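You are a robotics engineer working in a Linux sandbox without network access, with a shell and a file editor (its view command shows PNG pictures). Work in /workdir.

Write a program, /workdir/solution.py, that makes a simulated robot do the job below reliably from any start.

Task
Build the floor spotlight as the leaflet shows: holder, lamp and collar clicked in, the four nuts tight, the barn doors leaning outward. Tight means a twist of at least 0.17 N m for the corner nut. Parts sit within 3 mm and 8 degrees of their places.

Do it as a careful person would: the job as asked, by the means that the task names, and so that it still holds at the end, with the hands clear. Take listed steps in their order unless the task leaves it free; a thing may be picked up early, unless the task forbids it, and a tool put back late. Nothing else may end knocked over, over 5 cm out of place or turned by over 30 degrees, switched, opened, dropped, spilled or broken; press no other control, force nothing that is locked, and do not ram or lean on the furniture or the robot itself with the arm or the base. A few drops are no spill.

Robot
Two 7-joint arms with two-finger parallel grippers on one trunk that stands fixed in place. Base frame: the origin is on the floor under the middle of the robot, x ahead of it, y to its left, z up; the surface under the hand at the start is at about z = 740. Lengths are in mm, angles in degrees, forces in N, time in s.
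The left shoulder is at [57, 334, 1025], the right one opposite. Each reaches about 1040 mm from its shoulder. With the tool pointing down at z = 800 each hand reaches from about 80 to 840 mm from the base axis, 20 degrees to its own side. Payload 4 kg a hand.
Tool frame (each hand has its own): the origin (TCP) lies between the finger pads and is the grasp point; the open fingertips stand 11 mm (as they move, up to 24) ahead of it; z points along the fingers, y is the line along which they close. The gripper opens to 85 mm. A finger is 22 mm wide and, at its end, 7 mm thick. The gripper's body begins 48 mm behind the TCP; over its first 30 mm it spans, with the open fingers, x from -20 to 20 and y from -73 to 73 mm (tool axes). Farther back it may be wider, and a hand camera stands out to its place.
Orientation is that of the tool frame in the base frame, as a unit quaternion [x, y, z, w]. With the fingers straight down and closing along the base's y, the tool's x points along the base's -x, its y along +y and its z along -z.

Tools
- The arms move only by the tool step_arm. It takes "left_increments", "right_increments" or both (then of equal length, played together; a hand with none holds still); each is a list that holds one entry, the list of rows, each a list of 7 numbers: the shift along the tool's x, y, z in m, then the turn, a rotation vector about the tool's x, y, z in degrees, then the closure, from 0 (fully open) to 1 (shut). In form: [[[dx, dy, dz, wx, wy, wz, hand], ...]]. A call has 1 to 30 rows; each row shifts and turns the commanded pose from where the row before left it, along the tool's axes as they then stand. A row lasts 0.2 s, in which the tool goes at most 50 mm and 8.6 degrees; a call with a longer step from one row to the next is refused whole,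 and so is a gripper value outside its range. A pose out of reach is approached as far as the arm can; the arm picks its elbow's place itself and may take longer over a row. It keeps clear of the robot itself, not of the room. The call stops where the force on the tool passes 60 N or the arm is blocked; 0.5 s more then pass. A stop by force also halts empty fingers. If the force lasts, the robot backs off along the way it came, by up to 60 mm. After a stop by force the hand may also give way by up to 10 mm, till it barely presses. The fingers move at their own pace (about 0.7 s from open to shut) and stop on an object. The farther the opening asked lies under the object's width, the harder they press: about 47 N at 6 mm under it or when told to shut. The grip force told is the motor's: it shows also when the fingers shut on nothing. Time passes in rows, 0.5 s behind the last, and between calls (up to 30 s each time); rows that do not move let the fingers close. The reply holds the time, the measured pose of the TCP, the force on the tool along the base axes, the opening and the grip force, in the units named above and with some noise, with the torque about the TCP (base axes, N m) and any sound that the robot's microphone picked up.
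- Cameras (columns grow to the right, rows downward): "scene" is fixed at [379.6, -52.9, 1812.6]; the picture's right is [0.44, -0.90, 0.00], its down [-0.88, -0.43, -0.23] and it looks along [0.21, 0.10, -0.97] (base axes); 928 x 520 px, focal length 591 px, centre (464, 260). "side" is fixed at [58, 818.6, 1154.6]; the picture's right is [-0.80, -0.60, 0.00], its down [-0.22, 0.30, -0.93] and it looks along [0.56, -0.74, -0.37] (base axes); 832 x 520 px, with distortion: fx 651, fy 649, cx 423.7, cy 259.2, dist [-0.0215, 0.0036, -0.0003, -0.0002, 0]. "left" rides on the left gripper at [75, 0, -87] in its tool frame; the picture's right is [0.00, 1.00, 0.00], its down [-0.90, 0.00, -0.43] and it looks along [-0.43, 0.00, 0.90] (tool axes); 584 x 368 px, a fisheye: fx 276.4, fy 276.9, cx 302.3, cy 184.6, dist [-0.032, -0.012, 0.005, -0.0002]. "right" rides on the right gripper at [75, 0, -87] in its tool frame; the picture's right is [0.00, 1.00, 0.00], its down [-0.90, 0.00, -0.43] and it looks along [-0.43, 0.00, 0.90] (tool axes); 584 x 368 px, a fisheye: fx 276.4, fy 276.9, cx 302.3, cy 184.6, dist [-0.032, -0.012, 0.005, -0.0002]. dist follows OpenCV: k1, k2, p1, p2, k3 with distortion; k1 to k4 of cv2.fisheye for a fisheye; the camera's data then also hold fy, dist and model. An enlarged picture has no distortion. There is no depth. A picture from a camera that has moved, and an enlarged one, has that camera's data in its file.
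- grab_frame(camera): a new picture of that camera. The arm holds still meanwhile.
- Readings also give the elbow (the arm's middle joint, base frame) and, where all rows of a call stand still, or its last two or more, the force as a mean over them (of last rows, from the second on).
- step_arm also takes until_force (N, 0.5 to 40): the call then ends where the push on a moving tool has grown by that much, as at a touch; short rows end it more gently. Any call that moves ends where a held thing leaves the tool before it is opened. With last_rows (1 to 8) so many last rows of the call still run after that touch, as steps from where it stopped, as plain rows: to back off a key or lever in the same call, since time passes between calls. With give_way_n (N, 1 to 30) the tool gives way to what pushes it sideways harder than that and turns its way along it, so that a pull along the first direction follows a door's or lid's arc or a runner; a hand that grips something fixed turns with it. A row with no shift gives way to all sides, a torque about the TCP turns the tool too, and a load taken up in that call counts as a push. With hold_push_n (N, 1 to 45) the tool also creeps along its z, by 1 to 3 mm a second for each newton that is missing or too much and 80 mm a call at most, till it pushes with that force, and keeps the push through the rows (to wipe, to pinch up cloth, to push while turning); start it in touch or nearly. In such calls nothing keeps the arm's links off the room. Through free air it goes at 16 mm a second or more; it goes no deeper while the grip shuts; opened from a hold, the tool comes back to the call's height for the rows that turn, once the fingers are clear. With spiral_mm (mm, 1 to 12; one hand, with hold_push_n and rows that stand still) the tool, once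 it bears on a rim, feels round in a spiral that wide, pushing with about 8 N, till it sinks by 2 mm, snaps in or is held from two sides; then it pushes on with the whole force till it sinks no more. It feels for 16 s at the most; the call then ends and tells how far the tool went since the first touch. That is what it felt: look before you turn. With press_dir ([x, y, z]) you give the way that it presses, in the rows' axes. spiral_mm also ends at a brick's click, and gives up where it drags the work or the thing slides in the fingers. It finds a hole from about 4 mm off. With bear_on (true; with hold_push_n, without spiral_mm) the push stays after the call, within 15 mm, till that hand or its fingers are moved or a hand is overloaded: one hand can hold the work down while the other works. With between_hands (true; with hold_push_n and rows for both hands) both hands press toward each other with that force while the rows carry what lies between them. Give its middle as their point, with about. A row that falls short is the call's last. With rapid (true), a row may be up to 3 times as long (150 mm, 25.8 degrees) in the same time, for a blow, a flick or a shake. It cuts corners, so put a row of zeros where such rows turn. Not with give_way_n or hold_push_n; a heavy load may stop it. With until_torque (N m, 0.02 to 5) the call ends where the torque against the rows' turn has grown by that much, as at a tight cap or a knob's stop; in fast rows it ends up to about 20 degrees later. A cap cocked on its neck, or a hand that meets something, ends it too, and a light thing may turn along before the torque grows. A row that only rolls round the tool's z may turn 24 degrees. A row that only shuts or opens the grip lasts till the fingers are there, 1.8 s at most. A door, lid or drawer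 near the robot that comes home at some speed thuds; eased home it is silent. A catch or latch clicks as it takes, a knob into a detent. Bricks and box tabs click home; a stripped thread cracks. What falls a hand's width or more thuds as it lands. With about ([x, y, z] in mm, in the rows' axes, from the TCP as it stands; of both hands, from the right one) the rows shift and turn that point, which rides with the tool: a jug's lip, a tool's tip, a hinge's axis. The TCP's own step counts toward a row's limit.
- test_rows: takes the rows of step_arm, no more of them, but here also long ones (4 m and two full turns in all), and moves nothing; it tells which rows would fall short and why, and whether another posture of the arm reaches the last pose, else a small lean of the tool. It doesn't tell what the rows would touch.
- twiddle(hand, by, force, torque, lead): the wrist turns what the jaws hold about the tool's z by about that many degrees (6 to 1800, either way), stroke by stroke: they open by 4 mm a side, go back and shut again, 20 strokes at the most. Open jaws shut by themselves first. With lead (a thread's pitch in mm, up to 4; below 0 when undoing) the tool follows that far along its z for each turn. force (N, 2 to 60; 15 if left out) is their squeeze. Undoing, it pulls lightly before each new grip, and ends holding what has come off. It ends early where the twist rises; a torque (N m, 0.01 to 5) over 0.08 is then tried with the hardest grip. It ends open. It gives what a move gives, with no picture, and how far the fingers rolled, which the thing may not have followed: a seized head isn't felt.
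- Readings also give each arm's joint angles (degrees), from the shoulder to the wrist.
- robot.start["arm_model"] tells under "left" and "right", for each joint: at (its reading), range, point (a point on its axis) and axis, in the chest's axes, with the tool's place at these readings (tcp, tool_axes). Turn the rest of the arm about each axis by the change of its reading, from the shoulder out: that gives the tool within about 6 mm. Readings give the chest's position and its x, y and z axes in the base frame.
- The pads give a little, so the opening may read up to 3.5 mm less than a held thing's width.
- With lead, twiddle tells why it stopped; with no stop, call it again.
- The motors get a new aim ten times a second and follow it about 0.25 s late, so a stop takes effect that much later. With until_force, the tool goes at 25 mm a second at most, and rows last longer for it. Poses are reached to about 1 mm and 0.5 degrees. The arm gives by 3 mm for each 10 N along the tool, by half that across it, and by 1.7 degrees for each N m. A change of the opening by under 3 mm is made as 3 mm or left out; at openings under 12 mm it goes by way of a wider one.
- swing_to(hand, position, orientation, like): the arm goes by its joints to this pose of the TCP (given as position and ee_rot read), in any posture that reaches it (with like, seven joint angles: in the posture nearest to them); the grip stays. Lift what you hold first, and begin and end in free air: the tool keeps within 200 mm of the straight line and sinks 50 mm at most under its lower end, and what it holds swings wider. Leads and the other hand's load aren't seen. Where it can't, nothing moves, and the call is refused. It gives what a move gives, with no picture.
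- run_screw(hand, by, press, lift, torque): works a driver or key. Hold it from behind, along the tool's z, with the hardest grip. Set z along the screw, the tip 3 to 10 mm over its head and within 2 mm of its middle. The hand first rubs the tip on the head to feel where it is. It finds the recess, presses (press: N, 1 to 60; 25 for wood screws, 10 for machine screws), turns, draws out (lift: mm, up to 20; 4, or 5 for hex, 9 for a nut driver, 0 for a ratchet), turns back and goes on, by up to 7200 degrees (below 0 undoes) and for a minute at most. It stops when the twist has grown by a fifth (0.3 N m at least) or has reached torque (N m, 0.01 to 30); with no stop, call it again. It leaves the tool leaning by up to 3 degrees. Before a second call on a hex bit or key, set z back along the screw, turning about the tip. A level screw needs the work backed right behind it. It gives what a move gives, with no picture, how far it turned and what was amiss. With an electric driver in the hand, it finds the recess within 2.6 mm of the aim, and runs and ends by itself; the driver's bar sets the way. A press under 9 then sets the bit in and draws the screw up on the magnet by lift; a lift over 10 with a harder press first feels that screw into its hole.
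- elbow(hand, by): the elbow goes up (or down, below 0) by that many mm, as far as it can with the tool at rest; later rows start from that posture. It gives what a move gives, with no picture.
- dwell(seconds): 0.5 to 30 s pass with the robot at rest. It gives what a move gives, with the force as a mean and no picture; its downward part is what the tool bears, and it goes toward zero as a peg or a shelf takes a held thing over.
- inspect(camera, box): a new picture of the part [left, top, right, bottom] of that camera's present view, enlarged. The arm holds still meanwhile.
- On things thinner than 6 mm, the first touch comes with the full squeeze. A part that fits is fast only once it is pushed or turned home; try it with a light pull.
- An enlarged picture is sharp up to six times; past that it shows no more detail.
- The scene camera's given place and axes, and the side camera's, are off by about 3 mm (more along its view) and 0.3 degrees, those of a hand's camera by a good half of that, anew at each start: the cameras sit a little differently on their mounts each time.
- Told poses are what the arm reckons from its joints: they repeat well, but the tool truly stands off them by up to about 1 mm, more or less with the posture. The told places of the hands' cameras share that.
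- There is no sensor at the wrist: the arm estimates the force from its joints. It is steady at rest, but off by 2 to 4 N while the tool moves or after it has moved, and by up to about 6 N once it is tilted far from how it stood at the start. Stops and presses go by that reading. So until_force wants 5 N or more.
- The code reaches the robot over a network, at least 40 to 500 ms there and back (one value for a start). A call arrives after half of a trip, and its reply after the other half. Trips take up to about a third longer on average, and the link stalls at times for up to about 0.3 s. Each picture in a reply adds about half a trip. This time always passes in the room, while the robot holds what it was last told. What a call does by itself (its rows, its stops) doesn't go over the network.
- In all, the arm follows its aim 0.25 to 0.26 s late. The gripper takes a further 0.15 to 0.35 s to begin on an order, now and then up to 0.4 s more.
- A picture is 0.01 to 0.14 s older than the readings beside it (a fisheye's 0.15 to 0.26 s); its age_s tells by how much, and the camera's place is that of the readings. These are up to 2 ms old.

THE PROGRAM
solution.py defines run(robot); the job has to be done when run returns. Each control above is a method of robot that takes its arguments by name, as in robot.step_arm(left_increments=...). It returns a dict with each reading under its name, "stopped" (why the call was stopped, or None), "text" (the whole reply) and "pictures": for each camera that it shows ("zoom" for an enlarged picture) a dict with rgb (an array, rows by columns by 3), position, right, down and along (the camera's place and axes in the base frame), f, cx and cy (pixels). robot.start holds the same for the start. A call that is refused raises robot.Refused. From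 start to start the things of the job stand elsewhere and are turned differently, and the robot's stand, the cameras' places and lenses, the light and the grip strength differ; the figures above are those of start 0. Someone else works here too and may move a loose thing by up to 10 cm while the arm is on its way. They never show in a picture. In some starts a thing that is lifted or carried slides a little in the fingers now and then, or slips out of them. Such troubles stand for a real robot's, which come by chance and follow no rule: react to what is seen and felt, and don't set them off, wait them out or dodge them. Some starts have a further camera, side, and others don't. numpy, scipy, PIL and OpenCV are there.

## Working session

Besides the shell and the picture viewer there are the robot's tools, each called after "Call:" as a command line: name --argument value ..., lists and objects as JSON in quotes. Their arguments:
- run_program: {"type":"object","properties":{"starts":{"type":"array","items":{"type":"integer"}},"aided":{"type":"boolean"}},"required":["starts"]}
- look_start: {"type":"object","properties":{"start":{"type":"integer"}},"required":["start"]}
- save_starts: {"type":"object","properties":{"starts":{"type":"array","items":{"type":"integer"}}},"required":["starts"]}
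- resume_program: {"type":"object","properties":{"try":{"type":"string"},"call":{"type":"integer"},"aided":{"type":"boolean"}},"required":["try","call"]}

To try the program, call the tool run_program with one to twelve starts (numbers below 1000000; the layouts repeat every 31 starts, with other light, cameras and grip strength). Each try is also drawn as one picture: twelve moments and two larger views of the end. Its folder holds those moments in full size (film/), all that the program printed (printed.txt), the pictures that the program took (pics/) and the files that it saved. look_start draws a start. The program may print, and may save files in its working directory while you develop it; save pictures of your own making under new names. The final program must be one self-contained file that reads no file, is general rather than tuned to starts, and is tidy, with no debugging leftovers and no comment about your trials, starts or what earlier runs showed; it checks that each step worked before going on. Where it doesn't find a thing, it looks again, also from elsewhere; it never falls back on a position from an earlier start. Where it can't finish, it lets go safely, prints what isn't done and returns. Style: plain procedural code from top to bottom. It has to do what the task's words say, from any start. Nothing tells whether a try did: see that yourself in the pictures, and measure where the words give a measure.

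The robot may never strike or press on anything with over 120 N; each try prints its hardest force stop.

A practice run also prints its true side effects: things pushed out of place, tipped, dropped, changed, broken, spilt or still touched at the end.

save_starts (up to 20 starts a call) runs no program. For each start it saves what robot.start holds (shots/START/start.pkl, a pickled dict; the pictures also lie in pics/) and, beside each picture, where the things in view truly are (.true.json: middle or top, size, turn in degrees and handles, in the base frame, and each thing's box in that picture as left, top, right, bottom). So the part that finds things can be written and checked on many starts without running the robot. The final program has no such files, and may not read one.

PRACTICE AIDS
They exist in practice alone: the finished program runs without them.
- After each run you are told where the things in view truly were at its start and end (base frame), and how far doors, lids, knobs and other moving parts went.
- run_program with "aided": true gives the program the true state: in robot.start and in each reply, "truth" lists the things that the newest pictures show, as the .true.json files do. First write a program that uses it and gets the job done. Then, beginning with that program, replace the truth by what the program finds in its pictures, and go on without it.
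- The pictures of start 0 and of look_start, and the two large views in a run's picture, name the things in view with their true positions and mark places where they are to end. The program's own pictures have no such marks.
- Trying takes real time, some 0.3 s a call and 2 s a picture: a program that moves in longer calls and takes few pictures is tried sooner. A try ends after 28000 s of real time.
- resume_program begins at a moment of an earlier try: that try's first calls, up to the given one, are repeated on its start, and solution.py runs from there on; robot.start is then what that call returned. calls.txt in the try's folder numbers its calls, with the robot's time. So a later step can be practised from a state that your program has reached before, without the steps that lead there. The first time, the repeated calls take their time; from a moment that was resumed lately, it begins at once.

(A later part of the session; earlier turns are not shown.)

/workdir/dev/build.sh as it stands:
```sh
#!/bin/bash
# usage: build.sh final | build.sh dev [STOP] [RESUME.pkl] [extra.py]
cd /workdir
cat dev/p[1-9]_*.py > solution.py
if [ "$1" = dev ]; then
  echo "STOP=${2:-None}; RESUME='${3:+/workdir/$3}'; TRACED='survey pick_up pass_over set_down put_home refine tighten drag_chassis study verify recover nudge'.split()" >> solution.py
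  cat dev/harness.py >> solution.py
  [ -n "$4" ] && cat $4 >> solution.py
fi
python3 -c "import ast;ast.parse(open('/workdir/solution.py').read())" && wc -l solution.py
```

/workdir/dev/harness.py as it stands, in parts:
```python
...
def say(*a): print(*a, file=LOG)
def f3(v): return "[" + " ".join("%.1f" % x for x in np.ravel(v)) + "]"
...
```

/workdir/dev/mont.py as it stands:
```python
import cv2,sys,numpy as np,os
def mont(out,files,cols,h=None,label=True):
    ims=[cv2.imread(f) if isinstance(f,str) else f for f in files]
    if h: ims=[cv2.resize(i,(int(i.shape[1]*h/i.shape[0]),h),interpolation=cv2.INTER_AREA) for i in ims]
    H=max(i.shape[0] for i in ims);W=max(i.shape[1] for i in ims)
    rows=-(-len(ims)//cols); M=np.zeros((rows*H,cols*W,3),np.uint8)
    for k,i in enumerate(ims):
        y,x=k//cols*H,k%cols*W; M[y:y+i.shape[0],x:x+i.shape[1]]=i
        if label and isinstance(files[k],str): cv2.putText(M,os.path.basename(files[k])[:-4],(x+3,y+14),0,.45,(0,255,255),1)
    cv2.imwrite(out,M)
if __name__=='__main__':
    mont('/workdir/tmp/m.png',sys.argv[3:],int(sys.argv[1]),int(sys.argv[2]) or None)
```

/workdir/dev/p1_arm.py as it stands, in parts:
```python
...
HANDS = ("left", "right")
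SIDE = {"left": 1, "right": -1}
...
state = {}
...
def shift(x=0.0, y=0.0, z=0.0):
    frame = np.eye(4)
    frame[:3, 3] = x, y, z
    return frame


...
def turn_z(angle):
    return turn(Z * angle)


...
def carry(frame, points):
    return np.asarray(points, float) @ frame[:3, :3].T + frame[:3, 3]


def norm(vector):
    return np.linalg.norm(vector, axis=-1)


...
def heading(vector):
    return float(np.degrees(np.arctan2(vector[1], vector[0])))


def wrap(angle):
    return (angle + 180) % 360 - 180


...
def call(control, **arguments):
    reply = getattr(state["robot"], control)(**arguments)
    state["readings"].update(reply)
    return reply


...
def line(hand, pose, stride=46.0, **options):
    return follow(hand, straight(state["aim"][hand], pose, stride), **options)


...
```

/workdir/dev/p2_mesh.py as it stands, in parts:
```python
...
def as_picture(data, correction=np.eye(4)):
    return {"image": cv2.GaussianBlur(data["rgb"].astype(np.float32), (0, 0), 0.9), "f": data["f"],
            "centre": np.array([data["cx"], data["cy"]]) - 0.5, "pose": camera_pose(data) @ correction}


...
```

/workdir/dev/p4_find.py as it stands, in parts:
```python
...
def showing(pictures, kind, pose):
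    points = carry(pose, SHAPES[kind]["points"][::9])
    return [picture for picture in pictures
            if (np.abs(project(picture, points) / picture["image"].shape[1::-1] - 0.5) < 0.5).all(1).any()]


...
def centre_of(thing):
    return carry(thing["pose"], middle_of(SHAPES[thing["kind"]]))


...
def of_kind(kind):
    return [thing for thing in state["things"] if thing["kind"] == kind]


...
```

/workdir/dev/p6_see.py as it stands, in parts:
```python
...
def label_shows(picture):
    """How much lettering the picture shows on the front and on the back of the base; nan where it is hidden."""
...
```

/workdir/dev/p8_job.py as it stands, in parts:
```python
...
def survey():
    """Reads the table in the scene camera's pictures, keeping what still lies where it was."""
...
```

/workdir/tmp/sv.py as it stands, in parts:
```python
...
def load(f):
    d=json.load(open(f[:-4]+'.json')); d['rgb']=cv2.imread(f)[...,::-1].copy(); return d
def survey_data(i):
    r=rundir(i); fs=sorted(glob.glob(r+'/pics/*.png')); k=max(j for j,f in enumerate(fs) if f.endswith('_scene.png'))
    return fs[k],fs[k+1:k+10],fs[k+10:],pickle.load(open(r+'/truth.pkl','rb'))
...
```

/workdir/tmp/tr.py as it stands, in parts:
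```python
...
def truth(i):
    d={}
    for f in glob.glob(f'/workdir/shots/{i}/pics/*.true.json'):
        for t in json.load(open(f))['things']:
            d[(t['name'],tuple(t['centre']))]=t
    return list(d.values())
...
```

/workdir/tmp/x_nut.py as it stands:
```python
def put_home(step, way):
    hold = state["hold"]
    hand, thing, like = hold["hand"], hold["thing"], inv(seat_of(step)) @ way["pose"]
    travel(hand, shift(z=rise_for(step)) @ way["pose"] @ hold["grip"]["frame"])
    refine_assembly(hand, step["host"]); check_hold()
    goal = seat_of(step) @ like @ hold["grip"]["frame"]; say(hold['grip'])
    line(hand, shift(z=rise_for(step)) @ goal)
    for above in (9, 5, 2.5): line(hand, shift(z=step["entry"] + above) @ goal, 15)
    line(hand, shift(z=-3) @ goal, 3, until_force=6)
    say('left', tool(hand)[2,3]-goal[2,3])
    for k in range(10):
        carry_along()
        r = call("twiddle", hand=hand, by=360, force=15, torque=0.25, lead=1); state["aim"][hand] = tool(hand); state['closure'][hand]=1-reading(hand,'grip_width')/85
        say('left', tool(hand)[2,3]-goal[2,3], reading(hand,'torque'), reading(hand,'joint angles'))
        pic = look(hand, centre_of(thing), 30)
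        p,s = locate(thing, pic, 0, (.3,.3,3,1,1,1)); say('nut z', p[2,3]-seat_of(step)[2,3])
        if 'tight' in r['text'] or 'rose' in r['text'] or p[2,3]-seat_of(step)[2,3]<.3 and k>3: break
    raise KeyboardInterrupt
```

View /workdir/runs/021_start0/film.png

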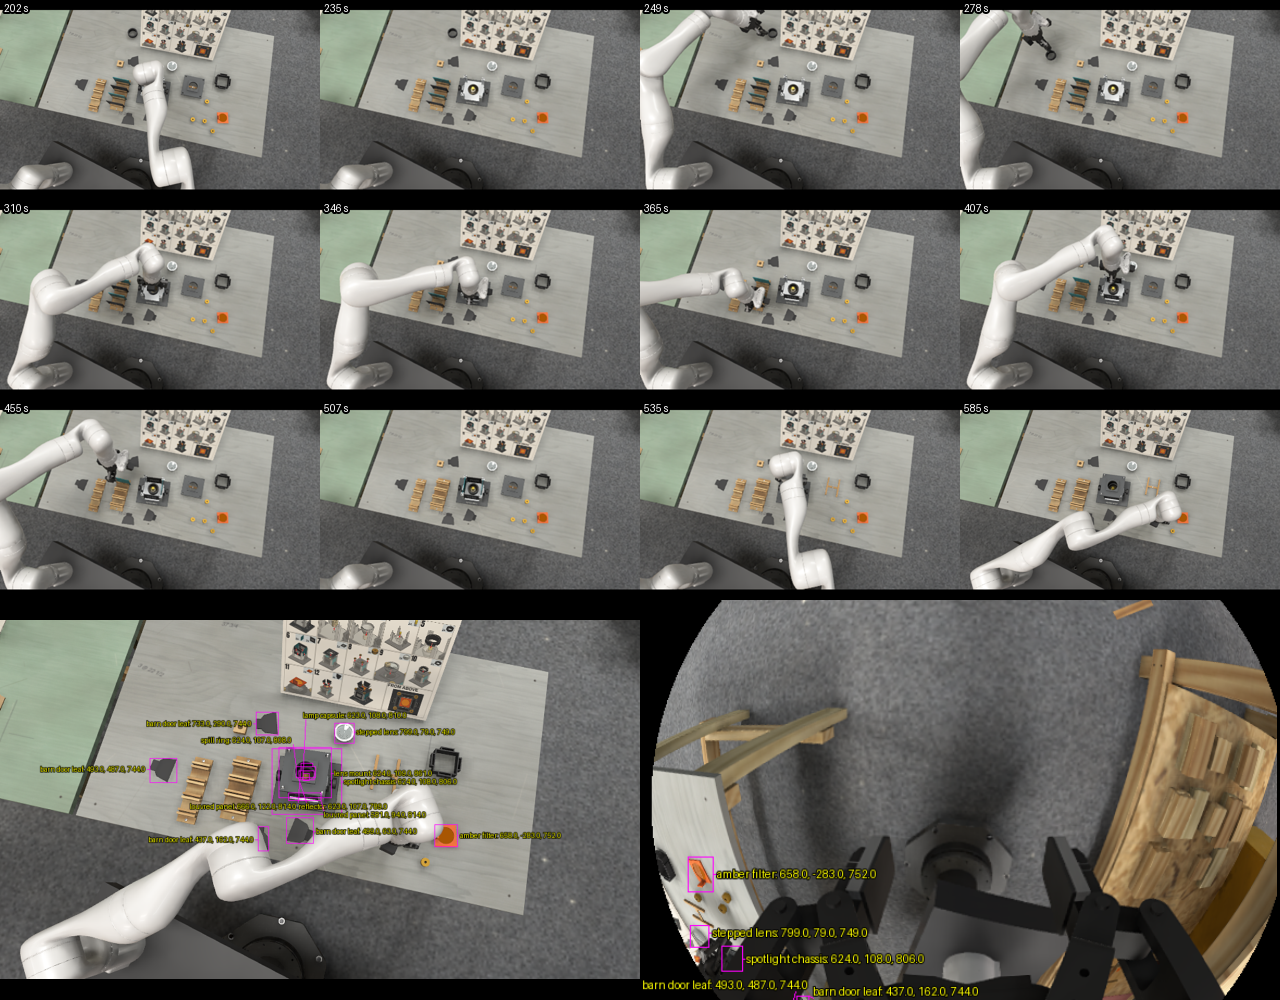

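View /workdir/tmp/m.png

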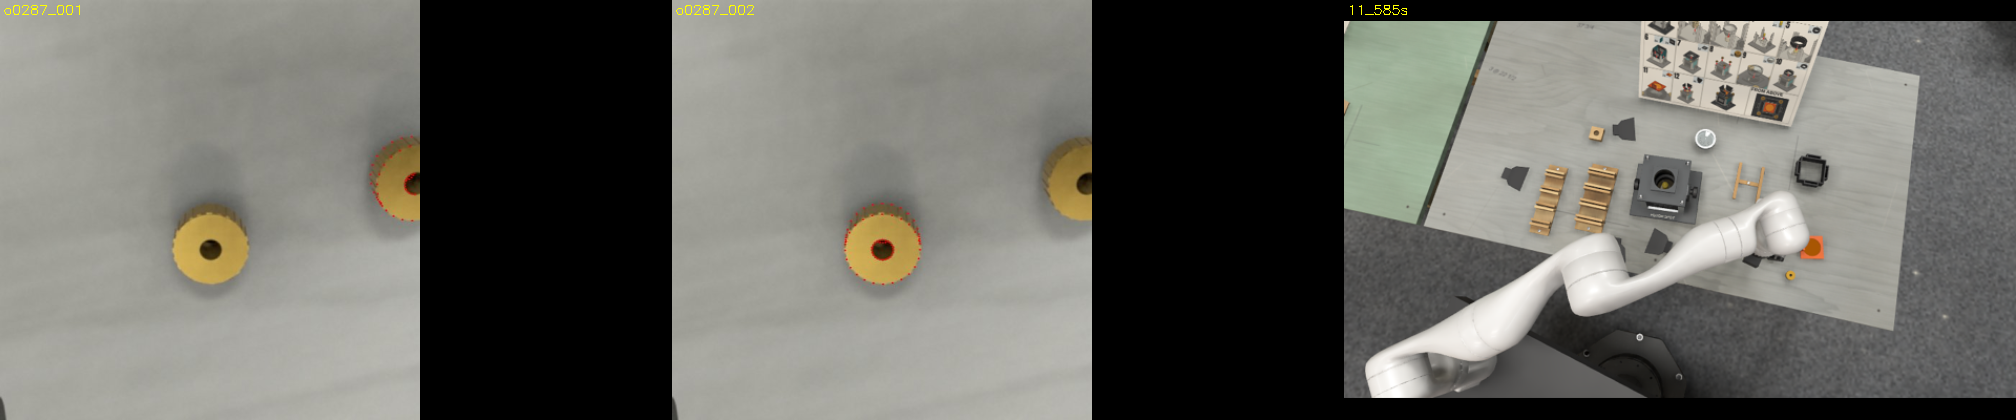

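```bash
cd /workdir
cat > tmp/x_pre.py <<'EOF'
_close_on = close_on
def close_on(hand, thing, grip):
    call("grab_frame", camera=hand)
    try: return _close_on(hand, thing, grip)
    except Trouble:
        call("grab_frame", camera=hand); line(hand, shift(z=80) @ state["aim"][hand]); call("dwell", seconds=0.5); call("grab_frame", camera=hand); call("grab_frame", camera="scene")
        raise
_adv = advance
def advance(step):
    try: return _adv(step)
    except Trouble:
        state["things"] = [t for t in state["things"] if not (t["kind"] == "nut" and "seat" not in t)]
        survey(); say([f3(centre_of(t)) for t in of_kind("nut")])
EOF
cat tmp/x_nut.py >> tmp/x_pre.py; dev/build.sh dev 10 runs/015_start0/ck0279.pkl tmp/x_pre.py
```

```text
1624 solution.py
```

Call:
resume_program --try "runs/015_start0" --call 279 --aided true

```text
start 0: the program ran to its end; ended at 844 s after 73 calls; force stops 0; side effects: none; picture: runs/022_start0/film.png
truly, at the start (base frame, mm): spotlight chassis middle [624.0, 108.0, 806.0], turned -72.0 degrees; reflector middle [621.0, 503.0, 755.0], turned 59.0 degrees; spill ring middle [886.0, 372.0, 750.0], turned 56.0 degrees; louvred panel middle [473.0, 249.0, 786.0], turned -77.0 degrees; plain panel middle [514.0, 259.0, 786.0], turned -77.0 degrees; louvred panel middle [555.0, 269.0, 786.0], turned -77.0 degrees; plain panel middle [596.0, 278.0, 786.0], turned -77.0 degrees; lens mount middle [743.0, -72.0, 755.0], turned -77.0 degrees; stepped lens middle [799.0, 79.0, 749.0], turned 167.0 degrees; amber filter middle [658.0, -283.0, 752.0], turned -155.0 degrees; barn door leaf middle [437.0, 162.0, 744.0], turned -72.0 degrees; barn door leaf middle [733.0, 290.0, 744.0], turned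 31.0 degrees; barn door leaf middle [499.0, 63.0, 744.0], turned -175.0 degrees; barn door leaf middle [493.0, 487.0, 744.0], turned 9.0 degrees; lamp holder middle [421.0, 254.0, 752.0], turned -21.0 degrees; lamp capsule middle [747.0, 174.0, 747.0], turned 23.0 degrees
truly, at the end (base frame, mm): spotlight chassis middle [624.0, 108.0, 806.0], turned -72.0 degrees; reflector middle [623.0, 107.0, 789.0], turned 1.0 degrees; spill ring middle [624.0, 107.0, 808.0], turned 119.0 degrees; louvred panel middle [666.0, 122.0, 814.0], turned -72.0 degrees; plain panel middle [638.0, 66.0, 814.0], turned 18.0 degrees; louvred panel middle [581.0, 94.0, 814.0], turned -73.0 degrees; plain panel middle [609.0, 150.0, 814.0], turned 18.0 degrees; lens mount middle [624.0, 109.0, 861.0], turned -72.0 degrees; stepped lens middle [799.0, 79.0, 749.0], turned 167.0 degrees; amber filter middle [658.0, -283.0, 752.0], turned -155.0 degrees; barn door leaf middle [437.0, 162.0, 744.0], turned -72.0 degrees; barn door leaf middle [499.0, 63.0, 744.0], turned -175.0 degrees; barn door leaf middle [493.0, 487.0, 744.0], turned 9.0 degrees; corner nut middle [700.0, -173.0, 747.0], turned -103.0 degrees; corner nut middle [564.0, 139.0, 869.0], turned 52.0 degrees; corner nut middle [599.0, -202.0, 747.0], turned -155.0 degrees
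calls 352 sim 843 real 635 cpu 17 steps 9
```

```bash
cd /workdir; cut -c1-420 runs/022_start0/log.txt; ls runs/022_start0/pics | grep png
```

```text
STEP 9 nut #279
  plan 1.5 first:left lean0 w22 gap19 gc0.8 last:left lean0 w22 gap7 gc0.8  3.4s
     line right err [0.7 0.3 0.6] [-0.0 -0.3 -0.2]
   travel right [197.0 -706.0 960.0] ways 1 lack 0 err [0.7 0.3 0.6] [-0.0 -0.3 -0.2] q3 27 11s
   travel left [585.9 -143.1 870.8] ways 2 lack 0 err [0.4 0.6 -0.6] [-0.1 0.4 -0.1] q3 -11 9s
  > refine #285 t570 real26
   locate nut 0.85 at [599.4 -200.8 746.8] moved [-5.9 1.2 -0.2] [-0.0 0.0 0.1] o0287_001.jpg 0.1s
   locate nut 0.88 at [579.8 -142.0 747.0] moved [-6.1 1.1 -0.0] [0.0 -0.0 0.0] o0287_002.jpg 0.1s
STEP 9 nut #287
  plan -1.5 first:left lean0 w22 gap19 gc0.8 last:left lean0 w22 gap7 gc0.8  3.5s
  > pick_up #287 t571 real33
   travel left [579.8 -142.0 800.7] ways 1 lack 0 err [-0.3 0.4 -0.1] [0.2 -0.1 -0.1] q3 -13 2s
   #291 t581 step_arm {'until_force': 8} [579.8 -141.9 770.0] F [-1.6 -0.2 -0.5] w 30.8 
     line left err [-0.0 0.1 -0.7] [0.2 -0.1 -0.1]
   shut left 0.0 F [-0.2 0.2 0.3]
     line left err [-0.7 -0.1 0.5] [0.0 -0.0 0.1]
     line left err [0.5 -0.1 0.6] [0.0 -0.1 0.1]
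  !! pick_up the nut could not be gripped
  > survey #299 t589 real58
   travel left [197.0 706.0 960.0] ways 2 lack 0 err [0.0 0.9 -0.9] [0.0 0.2 0.0] q3 5 10s
['[575.4 -259.8 747.0]', '[706.6 -172.7 747.0]', '[605.3 -202.0 747.0]', '[552.1 -51.7 747.0]']
STEP 9 nut #311
  plan 1.4 first:left lean0 w22 gap25 gc0.8 last:left lean0 w22 gap7 gc0.8  3.3s
   travel left [552.0 -51.7 870.8] ways 2 lack 0 err [0.5 1.0 0.5] [0.1 -0.0 0.2] q3 -35 8s
  > refine #314 t618 real98
   locate nut 0.84 at [546.1 -51.1 747.1] moved [-6.0 0.6 0.2] [0.0 -0.0 -0.6] o0316_003.jpg 0.0s
STEP 9 nut #316
  plan -1.6 first:left lean0 w22 gap25 gc0.8 last:left lean0 w22 gap7 gc0.8  3.4s
  > pick_up #316 t620 real103
   travel left [546.0 -51.1 800.9] ways 1 lack 0 err [-0.1 -0.3 -1.0] [-0.1 0.0 -0.3] q3 -34 2s
   #320 t629 step_arm {'until_force': 8} [546.0 -51.3 771.0] F [-0.7 1.1 -1.1] w 30.0 
     line left err [-0.0 -0.2 0.1] [-0.1 0.0 -0.3]
   shut left 22.0 F [-0.7 0.9 -1.6]
     line left err [-0.3 -0.6 0.4] [-0.2 -0.1 0.2]
   locate nut 0.80 at [546.0 -51.3 787.2] moved [0.2 0.5 -0.3] [-0.3 0.1 -0.0] o0324_004.jpg 0.1s
STEP 9 nut #324
  plan 0.0 last:left lean0 w22 gap6 gc0.8  0.0s
   travel left [564.3 140.2 915.1] ways 2 lack 0 err [0.9 0.5 -0.6] [0.1 0.1 -0.3] q3 -10 6s
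   locate chassis 0.63 at [623.8 109.4 805.7] moved [0.2 -0.1 0.3] [0.0 0.0 0.4] o0327_005.jpg 0.1s
   locate nut 0.84 at [564.9 141.3 890.9] moved [-0.0 0.2 -0.4] [-0.3 0.4 0.0] o0329_006.jpg 0.0s
{'frame': array([[-1.  , -0.  , -0.  ,  0.04],
       [-0.  ,  1.  , -0.  ,  0.5 ],
       [ 0.  , -0.  , -1.  , 31.08],
       [ 0.  ,  0.  ,  0.  ,  1.  ]]), 'width': np.float64(22.208364894773354), 'cost': np.float64(0.8475371529766308)}
     line left err [0.8 -0.4 0.4] [-0.1 -0.2 0.1]
     line left err [0.4 0.5 -0.2] [0.0 -0.1 0.2]
     line left err [-0.9 -0.3 -0.0] [0.0 0.0 -0.2]
     line left err [0.3 0.3 -0.1] [0.0 0.0 -0.2]
   #334 t651 step_arm {'until_force': 6} [564.3 139.4 898.9] F [-1.5 1.1 0.0] w 22.0 stopped in row 5 (left hand): the force on the tool changed by as much as was asked; the commanded pose now lies on the row's line, as far along as the tool got
     line left err [0.2 0.1 9.3] [0.0 0.0 0.2]
left 6.294228762220882
   #335 t673 twiddle {'hand': 'left', 'by': 360, 'force': 15, 'torque': 0.25, 'lead': 1} [565.0 139.4 898.0] F [-0.7 0.5 -1.6] w 32.8 fingers rolled: 360.0 | strokes: 3
left 5.394228762220905 [-0.23 -0.14 -0.19] [ -2.5  46.3 -44.5  78.2  33.1  68.8 117.1]
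   locate nut 0.91 at [564.3 139.5 873.9] moved [0.2 -0.5 -0.9] [0.4 0.3 -0.0] o0337_007.jpg 0.0s
nut z 5.35063619145626
   #338 t707 twiddle {'hand': 'left', 'by': 360, 'force': 15, 'torque': 0.25, 'lead': 1} [564.4 139.1 897.5] F [-2.1 -0.4 -1.8] w 32.8 fingers rolled: 360.0 | strokes: 3
left 4.894228762220905 [ 0.02 -0.15 -0.11] [ -1.4  45.2 -41.7  78.7  31.   67.4 118.6]
   locate nut 0.91 at [564.9 139.4 872.1] moved [-0.2 0.3 -1.8] [-0.4 -0.2 -0.0] o0340_008.jpg 0.0s
nut z 3.5596257992737037
   #341 t741 twiddle {'hand': 'left', 'by': 360, 'force': 15, 'torque': 0.25, 'lead': 1} [564.1 139.5 896.4] F [-1.8 0.3 -0.5] w 32.8 fingers rolled: 360.0 | strokes: 3
left 3.7942287622208823 [ 0.01 -0.14 -0.07] [ -1.   44.5 -40.3  79.6  30.   65.9 119.2]
   locate nut 0.93 at [564.5 139.1 871.5] moved [-0.1 0.3 -1.9] [-0.3 -0.0 -0.0] o0343_009.jpg 0.0s
nut z 3.0131449521136346
   #344 t774 twiddle {'hand': 'left', 'by': 360, 'force': 15, 'torque': 0.25, 'lead': 1} [564.1 139.6 896.0] F [-0.2 1.3 -1.1] w 32.8 fingers rolled: 360.0 | strokes: 3
left 3.394228762220905 [-0.11  0.01 -0.16] [ -1.1  44.4 -39.9  79.6  29.1  65.6 119.9]
   locate nut 0.92 at [564.4 139.2 870.5] moved [-0.1 0.3 -1.9] [-0.2 0.1 -0.0] o0346_010.jpg 0.0s
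nut z 2.01407705056954
   #347 t808 twiddle {'hand': 'left', 'by': 360, 'force': 15, 'torque': 0.25, 'lead': 1} [564.8 139.9 895.2] F [-2.4 1.4 -0.6] w 32.8 fingers rolled: 360.0 | strokes: 3
left 2.5942287622209506 [-0.02 -0.27  0.02] [ -1.1  44.1 -39.5  80.2  29.1  64.7 119.8]
   locate nut 0.92 at [564.5 139.2 869.8] moved [-0.1 0.4 -2.1] [-0.1 0.2 -0.0] o0349_011.jpg 0.0s
nut z 1.3226011993200473
   #350 t842 twiddle {'hand': 'left', 'by': 360, 'force': 15, 'torque': 0.25, 'lead': 1} [564.0 139.7 894.7] F [-0.8 1.1 0.0] w 32.8 fingers rolled: 360.0 | strokes: 3
left 2.0942287622209506 [-0.13 -0.05  0.07] [ -1.2  43.9 -39.4  80.7  28.9  64.1 119.5]
   locate nut 0.90 at [565.1 139.1 867.8] moved [-0.1 -0.1 -3.4] [0.1 0.2 -0.0] o0352_012.jpg 0.0s
nut z -0.7501971656827209
333_zoom.png
337_left.png
342_left.png
345_left.png
346_scene.png
350_zoom.png
351_zoom.png
352_zoom.png
353_zoom.png
354_zoom.png
355_zoom.png
356_zoom.png
357_zoom.png
358_zoom.png
363_zoom.png
367_left.png
372_zoom.png
375_zoom.png
377_zoom.png
386_zoom.png
389_zoom.png
393_zoom.png
397_zoom.png
400_zoom.png
404_zoom.png
```

```bash
cd /workdir; python3 dev/mont.py 3 368 runs/022_start0/pics/337_left.png runs/022_start0/pics/345_left.png runs/022_start0/o0352_012.jpg
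cat > tmp/r1.py <<'EOF'
import sys,pickle,numpy as np
src=''.join(open('/workdir/dev/'+f).read() for f in ('p1_arm.py','p2_mesh.py','p3_parts.py'))
exec(src)
for i in range(31):
    s=pickle.load(open('/workdir/tmp/s%d.pkl'%i,'rb'))
    if i==0: print(type(s), s.keys() if isinstance(s,dict) else len(s))
    st=s if isinstance(s,dict) else s[0]
    ch=[t for t in st['things'] if t['kind']=='chassis'][0]['pose']
    sh=st.get('shoulder') or {h:np.array([60,330*SIDE[h],1025]) for h in HANDS}
    d=lambda p:[norm((p-sh[h])[:2]) for h in HANDS]
    print(i, ch[:2,3].round(), np.round(d(ch[:3,3])), [int(min(d(carry(ch@turn_z(a),(47.5,47.5,0))))) for a in (0,90,180,270)])
EOF
python3 tmp/r1.py
```

```text
<class 'tuple'> 4Traceback (most recent call last):
  File "/workdir/tmp/r1.py", line 8, in <module>
    ch=[t for t in st['things'] if t['kind']=='chassis'][0]['pose']
                   ~~^^^^^^^^^^
TypeError: list indices must be integers or slices, not str
```

View /workdir/tmp/m.png

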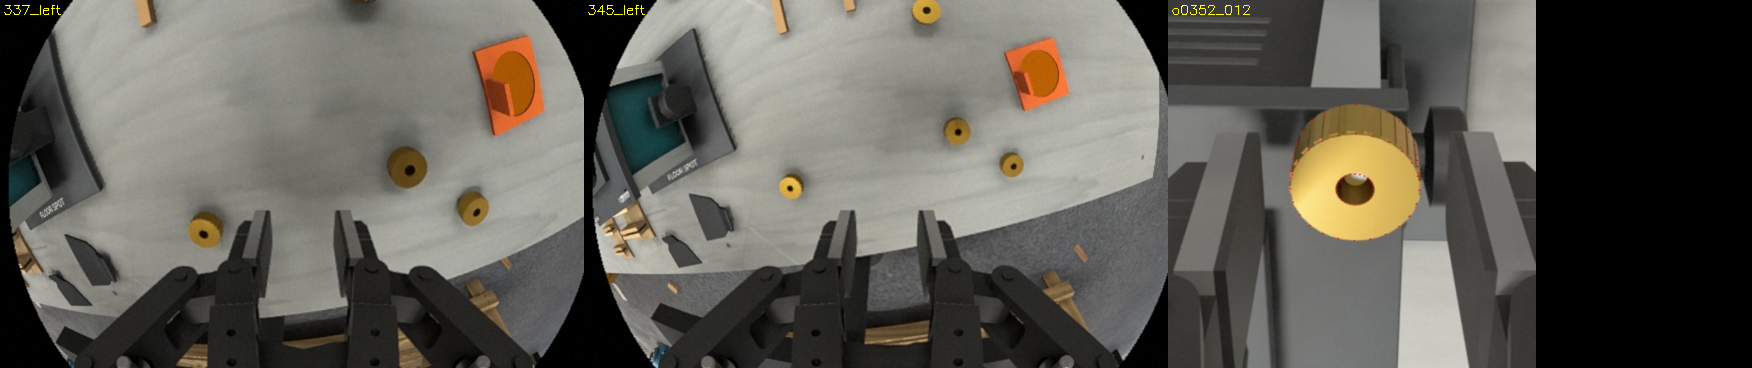

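```bash
cd /workdir
cat tmp/g1.py; sed -i 's/st=s if isinstance(s,dict) else s\[0\]/st={"things":s[0]}/' tmp/r1.py; python3 tmp/r1.py
```

```text
for f in ('p1_arm','p2_mesh','p3_parts','p4_find','p5_plan','dbg'): exec(open(f'/workdir/dev/{f}.py').read())
import sys
state['grips']={}; state['shoulder']={h:np.array([60,330*SIDE[h],1024.8]) for h in HANDS}
def setup(i):
    _,state['things'],_,state['table']=pickle.load(open(f'/workdir/tmp/s{i}.pkl','rb'))
    state['meeting spots']=[np.array([x,y,960.]) for x in (430,520) for y in (-80,80)]
def desc(r):
    if r['cost']==np.inf: return 'NONE'
    f=r['first']; t=angle_between((f['pose']@f['grip']['frame'])[:3,2],-Z)
    return '%s%s%.0f/w%.0f/g%.0f/c%.0f'%(f['hand'][0],'D' if 'last' in r else 'R' if 'down' in r else 'H' if r['cost']<14 else 'HH',t,f['grip']['width'],f['gap'],r['cost'])
if __name__=='__main__':
  t0=time.time()
  for k in PINCHES: grips_of(k)
  print({k:len(v) for k,v in state['grips'].items()},time.time()-t0)
  for i in map(int,sys.argv[1:]):
    setup(i); ch=of_kind('chassis')[0]; out=[]; t0=time.time()
    for kind,seats in STEPS:
        for seat in seats:
            c=[t for t in of_kind(kind) if not t.get('home')]
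            if not c: continue
            t=c[0]; S=ch['pose']@seat
            lasts=ways_to_hold(kind,[S@l for l in likes(kind)],grips_of(kind),[t],max(25,TABLE+145-S[2,3]),1 if kind=='nut' else 65)
            firsts=ways_to_hold(kind,[t['pose']@l for l in likes(kind)],grips_of(kind),[t],40)
            r=route(t,firsts,lasts)
            out.append(kind[:4]+':'+(desc(r) if lasts and firsts else 'NOSEAT' if firsts else 'NOPICK'))
            t['pose']=S; t['home']=True
    print(i,[int(norm((ch['pose'][:3,3]-state['shoulder'][h])[:2])) for h in HANDS],' '.join(out),int(time.time()-t0),flush=True)
<class 'tuple'> 4Traceback (most recent call last):
  File "/workdir/tmp/r1.py", line 8, in <module>
    ch=[t for t in st['things'] if t['kind']=='chassis'][0]['pose']
                                   ~^^^^^^^^
TypeError: tuple indices must be integers or slices, not str
```

```bash
cd /workdir; sed -i 's/st={"things":s\[0\]}/st={"things":s[1]}/' tmp/r1.py; python3 tmp/r1.py
```

```text
<class 'tuple'> 4
0 [631. 108.] [612. 719.] [545, 608, 679, 622]
1 [547. -49.] [617. 562.] [559, 495, 558, 629]
2 [625.  72.] [621. 693.] [646, 558, 601, 684]
3 [515. 356.] [455. 823.] [389, 450, 521, 469]
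4 [527. 261.] [472. 753.] [404, 469, 538, 482]
5 [713.  23.] [721. 742.] [655, 682, 773, 737]
6 [617. 129.] [592. 722.] [537, 558, 649, 631]
7 [595. -31.] [645. 613.] [551, 642, 653, 578]
8 [699. 117.] [674. 780.] [686, 607, 668, 740]
9 [569. 183.] [530. 723.] [464, 518, 595, 549]
10 [609. 158.] [576. 735.] [551, 637, 606, 515]
11 [567. -61.] [640. 574.] [507, 586, 640, 569]
12 [623. 112.] [604. 716.] [563, 656, 649, 554]
13 [596. 255.] [541. 793.] [488, 503, 596, 583]
14 [621.   0.] [651. 651.] [655, 584, 592, 685]
15 [549.  35.] [571. 611.] [504, 545, 630, 584]
16 [442. 467.] [405. 883.] [345, 381, 466, 438]
17 [631. 177.] [591. 763.] [527, 573, 655, 615]
18 [639. -31.] [682. 652.] [622, 585, 661, 713]
19 [690. -80.] [751. 678.] [654, 616, 706, 739]
20 [620. -95.] [703. 607.] [540, 604, 674, 617]
21 [701. -87.] [765. 685.] [624, 714, 747, 662]
22 [663. -73.] [726. 655.] [648, 589, 669, 721]
23 [566.   4.] [601. 606.] [555, 544, 585, 650]
24 [675. -50.] [723. 676.] [661, 610, 691, 742]
25 [582. -38.] [639. 598.] [637, 567, 541, 634]
26 [619. 142.] [590. 732.] [565, 529, 621, 651]
27 [493. 208.] [450. 690.] [382, 447, 516, 461]
28 [605.  35.] [620. 655.] [558, 588, 663, 649]
29 [ 575. -121.] [685. 556.] [493, 583, 618, 534]
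30 [600. 258.] [545. 798.] [573, 483, 523, 607]
```

```bash
cd /workdir; grep -h -o "heard[^|]*" runs/01[5-9]*/log.txt runs/020*/log.txt | sort | uniq -c; grep -h "hold_push" runs/020_start0/log.txt | cut -c1-330 | tail -4; grep -h spiral runs/015_start0/log.txt | cut -c1-420 | head -4; cat tmp/sv.py; cat tmp/tr.py
cat > tmp/l1.py <<'EOF'
for f in ('p1_arm','p2_mesh','p3_parts','p4_find','p5_plan','p6_see','dbg'): exec(open(f'/workdir/dev/{f}.py').read())
exec(open('/workdir/tmp/sv.py').read()); exec(open('/workdir/tmp/tr.py').read())
def blockers_of(thing): return []
for i in range(31):
    _,state['things'],_,state['table']=pickle.load(open(f'/workdir/tmp/s{i}.pkl','rb'))
    d=survey_data(i); 
    if i==0: print(type(d), len(d), [type(x) for x in d])
    break
EOF
python3 tmp/l1.py; sed -n 1,30p tmp/f3.py
```

```text
      1 heard: snap 
   #49 t90 step_arm {'hold_push_n': 12, 'spiral_mm': 2.5} [623.5 108.0 810.4] F [-0.9 0.9 -0.7] w 23.6 the left tool went since the first touch: [0.0, 0.1, -2.4] | heard: snap | stopped in row 8 (left hand): it sank and bears again, or is held from two sides; the commanded pose is now the measured one
   #114 t220 step_arm {'hold_push_n': 12, 'spiral_mm': 2.5} [626.0 108.8 839.4] F [-0.3 2.7 7.0] w 14.4 the right tool went since the first touch: [1.0, -0.3, -1.3]
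   #205 t403 step_arm {'hold_push_n': 12, 'spiral_mm': 2.5} [666.6 123.0 865.5] F [-1.8 0.9 6.3] w 3.2 the left tool went since the first touch: [-0.1, 0.0, -0.5]
   #252 t498 step_arm {'hold_push_n': 12, 'spiral_mm': 2.5} [609.7 151.8 858.5] F [-0.2 0.7 -0.4] w 2.8 the left tool went since the first touch: [-0.6, 0.5, -79.4]
import glob,json,cv2,pickle,numpy as np
def rundir(i): return glob.glob(f'/workdir/runs/01[012]_start{i}')[0]
def load(f):
    d=json.load(open(f[:-4]+'.json')); d['rgb']=cv2.imread(f)[...,::-1].copy(); return d
def survey_data(i):
    r=rundir(i); fs=sorted(glob.glob(r+'/pics/*.png')); k=max(j for j,f in enumerate(fs) if f.endswith('_scene.png'))
    return fs[k],fs[k+1:k+10],fs[k+10:],pickle.load(open(r+'/truth.pkl','rb'))
def pic(run,n):
    calls=[int(l.split()[0]) for l in open(f'/workdir/runs/{run}/calls.txt') if 'inspect' in l]
    fs=sorted(glob.glob(f'/workdir/runs/{run}/pics/*_zoom.png'),key=lambda f:int(f.split('/')[-1].split('_')[0]))
    return load(fs[calls.index(n)-len(calls)])
import json,glob,pickle,numpy as np
def truth(i):
    d={}
    for f in glob.glob(f'/workdir/shots/{i}/pics/*.true.json'):
        for t in json.load(open(f))['things']:
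            d[(t['name'],tuple(t['centre']))]=t
    return list(d.values())
def start(i): return pickle.load(open(f'/workdir/shots/{i}/start.pkl','rb'))
<class 'tuple'> 4 [<class 'str'>, <class 'list'>, <class 'list'>, <class 'list'>]
src=open('/workdir/tmp/f1.py').read(); exec(src[:src.index("def table_of")]); exec(src[src.index("def draw"):src.index("if __name__")])
NAMES={'spotlight chassis':'chassis','reflector':'reflector','spill ring':'ring','lens mount':'mount','stepped lens':'lens','amber filter':'filter','barn door leaf':'leaf','lamp holder':'holder','lamp capsule':'lamp','plain panel':'plain panel','louvred panel':'louvred panel'}
if __name__=='__main__':
  for i in map(int,sys.argv[1:]):
    s,t,_,tr=survey_data(i); pics=[as_picture(load(f)) for f in t]; state['things']=[]; state['log']=[]; t0=time.time()
    view=plan_view(pics,(-50,-750),(1100,1150),1.5); state['refuted']=[]; state.pop('table',0); read_table(pics,view)
    cv2.imwrite(f'/workdir/tmp/s{i}.png',draw(view,1.3)); pickle.dump((state['log'],state['things'],time.time()-t0,state['table']),open(f'/workdir/tmp/s{i}.pkl','wb'))grep: runs/020*/log.txt: No such file or directory
grep: runs/020_start0/log.txt: No such file or directory
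```

```bash
cd /workdir; cat > tmp/l1.py <<'EOF'
for f in ('p1_arm','p2_mesh','p3_parts','p4_find','p5_plan','p6_see','dbg'): exec(open(f'/workdir/dev/{f}.py').read())
exec(open('/workdir/tmp/sv.py').read()); exec(open('/workdir/tmp/tr.py').read())
def blockers_of(thing): return []
for i in range(31):
    _,state['things'],_,state['table']=pickle.load(open(f'/workdir/tmp/s{i}.pkl','rb'))
    s,t,_,tr=survey_data(i); pics=[as_picture(load(f)) for f in t]
    state['chassis']=ch=of_kind('chassis')[0]; tt=[x for x in truth(i) if 'chassis' in x['name']][0]
    if i==0: print(tt)
    yaw=[v for k,v in tt.items() if 'turn' in k or 'yaw' in k][0]
    flip=abs(wrap(heading(ch['pose'][:3,0])-yaw))>90
    a=np.array([label_shows(p) for p in showing(pics,'chassis',ch['pose'])])
    if flip: a=a[:,::-1]
    print(i,int(yaw),(a*1000).round().tolist())
EOF
python3 tmp/l1.py; ls runs/020_start0; grep -v "^ *$" runs/020_start0/printed.txt | cut -c1-250 | tail -22
```

```text
{'name': 'spotlight chassis', 'centre': [624.0, 108.0, 806.0], 'size': [170.0, 140.0, 132.0], 'yaw': -72.0, 'tilt': 0, 'foot_top_z': [740.0, 872.0], 'box': [146, 148, 275, 268]}
0 -72 [[165.0, 8.0]]
1 -112 [[112.0, 3.0]]
2 0 [[91.0, 2.0]]
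3 -50 [[nan, 4.0], [223.0, nan]]
4 -59 [[140.0, 8.0]]
5 -82 [[101.0, 6.0]]
6 -98 [[143.0, 6.0]]
7 -173 [[123.0, 4.0]]
8 -161 [[112.0, 5.0]]
9 105 [[106.0, 4.0], [nan, nan]]
10 -177 [[110.0, 6.0], [nan, nan]]
11 170 [[168.0, 7.0], [nan, nan]]
12 -17 [[118.0, nan], [nan, 5.0]]
13 91 [[79.0, 2.0]]
14 14 [[132.0, 5.0]]
15 -84 [[204.0, 8.0]]
16 -51 [[123.0, 3.0]]
17 -78 [[132.0, 6.0]]
18 -102 [[126.0, 4.0]]
19 -91 [[150.0, 4.0]]
20 152 [[110.0, 5.0]]
21 179 [[nan, nan], [214.0, 5.0]]
22 -103 [[202.0, 8.0]]
23 58 [[104.0, 5.0]]
24 -100 [[137.0, 3.0]]
25 -165 [[170.0, 7.0]]
26 -129 [[142.0, nan], [nan, 6.0]]
27 113 [[87.0, 3.0]]
28 -97 [[119.0, 5.0]]
29 179 [[184.0, 5.0], [nan, nan]]
30 -164 [[159.0, 6.0]]
calls.txt
film
film.png
pics
printed.txt
solution.py
{'hold_push_n': 20} [623.6 109.3 854.4] [ 0.8  0.5 18.3] 0.0  | stops so far: 1
    [([624.0, 108.0, 786.0], 0, -19.0), ([624.0, 108.0, 810.0], 0, -174.0)]
{'hold_push_n': 25} [624.6 109.5 854. ] [ 1.  0. 25.] 0.0  | stops so far: 1
{'hold_push_n': 25} [623.3 109.1 854.1] [ 1.2  0.3 26. ] 0.0  | stops so far: 1
    [([624.0, 108.0, 786.0], 0, -19.0), ([624.0, 108.0, 810.0], 1, -174.0)]
{'hold_push_n': 30} [625.4 108.8 853.8] [ 3.1  0.1 29.3] 0.0  | stops so far: 1
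{'hold_push_n': 30} [622.5 109.4 854.1] [ 1.6 -0.1 30.7] 0.0  | stops so far: 1
    [([624.0, 108.0, 786.0], 0, -19.0), ([623.0, 108.0, 809.0], 0, -174.0)]
{'hold_push_n': 35} [623.  108.9 853.2] [ 1.1 -0.7 35.2] 0.0  | heard: snap | stops so far: 1
{'hold_push_n': 35} [623.2 108.9 853.2] [-0.3 -1.  35.4] 0.0  | stops so far: 1
    [([624.0, 108.0, 786.0], 0, -19.0), ([624.0, 108.0, 809.0], 1, -174.0)]
{'hold_push_n': 40} [623.3 108.9 853.1] [-0.8 -1.4 39.7] 0.0  | stops so far: 1
{'hold_push_n': 40} [623.4 109.  853.1] [-0.8 -1.4 39.7] 0.0  | stops so far: 1
    [([624.0, 108.0, 786.0], 1, -19.0), ([624.0, 108.0, 809.0], 1, -174.0)]
{'hold_push_n': 45} [624.2 109.6 853.8] [0.1 0.9 4.3] 0.0  | stops so far: 2 | stopped in row 6 (right hand): the arm was blocked; the commanded pose is
{'hold_push_n': 45} [628.4 112.3 853.4] [-5.5 -2.4 39.5] 0.0  | stops so far: 2
    [([624.0, 108.0, 787.0], 6, -19.0), ([626.0, 110.0, 809.0], 7, -172.0)]
{'hold_push_n': 45} [627.7 110.9 854.3] [-0.8  0.   4.6] 0.0  | stops so far: 3 | stopped in row 6 (right hand): the arm was blocked; the commanded pose is
{'hold_push_n': 45} [629.9 113.5 853.9] [-2.9 -5.2 40.3] 0.0  | stops so far: 3
    [([625.0, 109.0, 787.0], 7, -18.0), ([627.0, 111.0, 809.0], 8, -170.0)]
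{} [626.8 111.8 887.8] [0.6 0.6 0.5] 0.0  | stops so far: 3
    [([624.0, 108.0, 787.0], 3, -18.0), ([625.0, 109.0, 809.0], 3, -170.0)]
```

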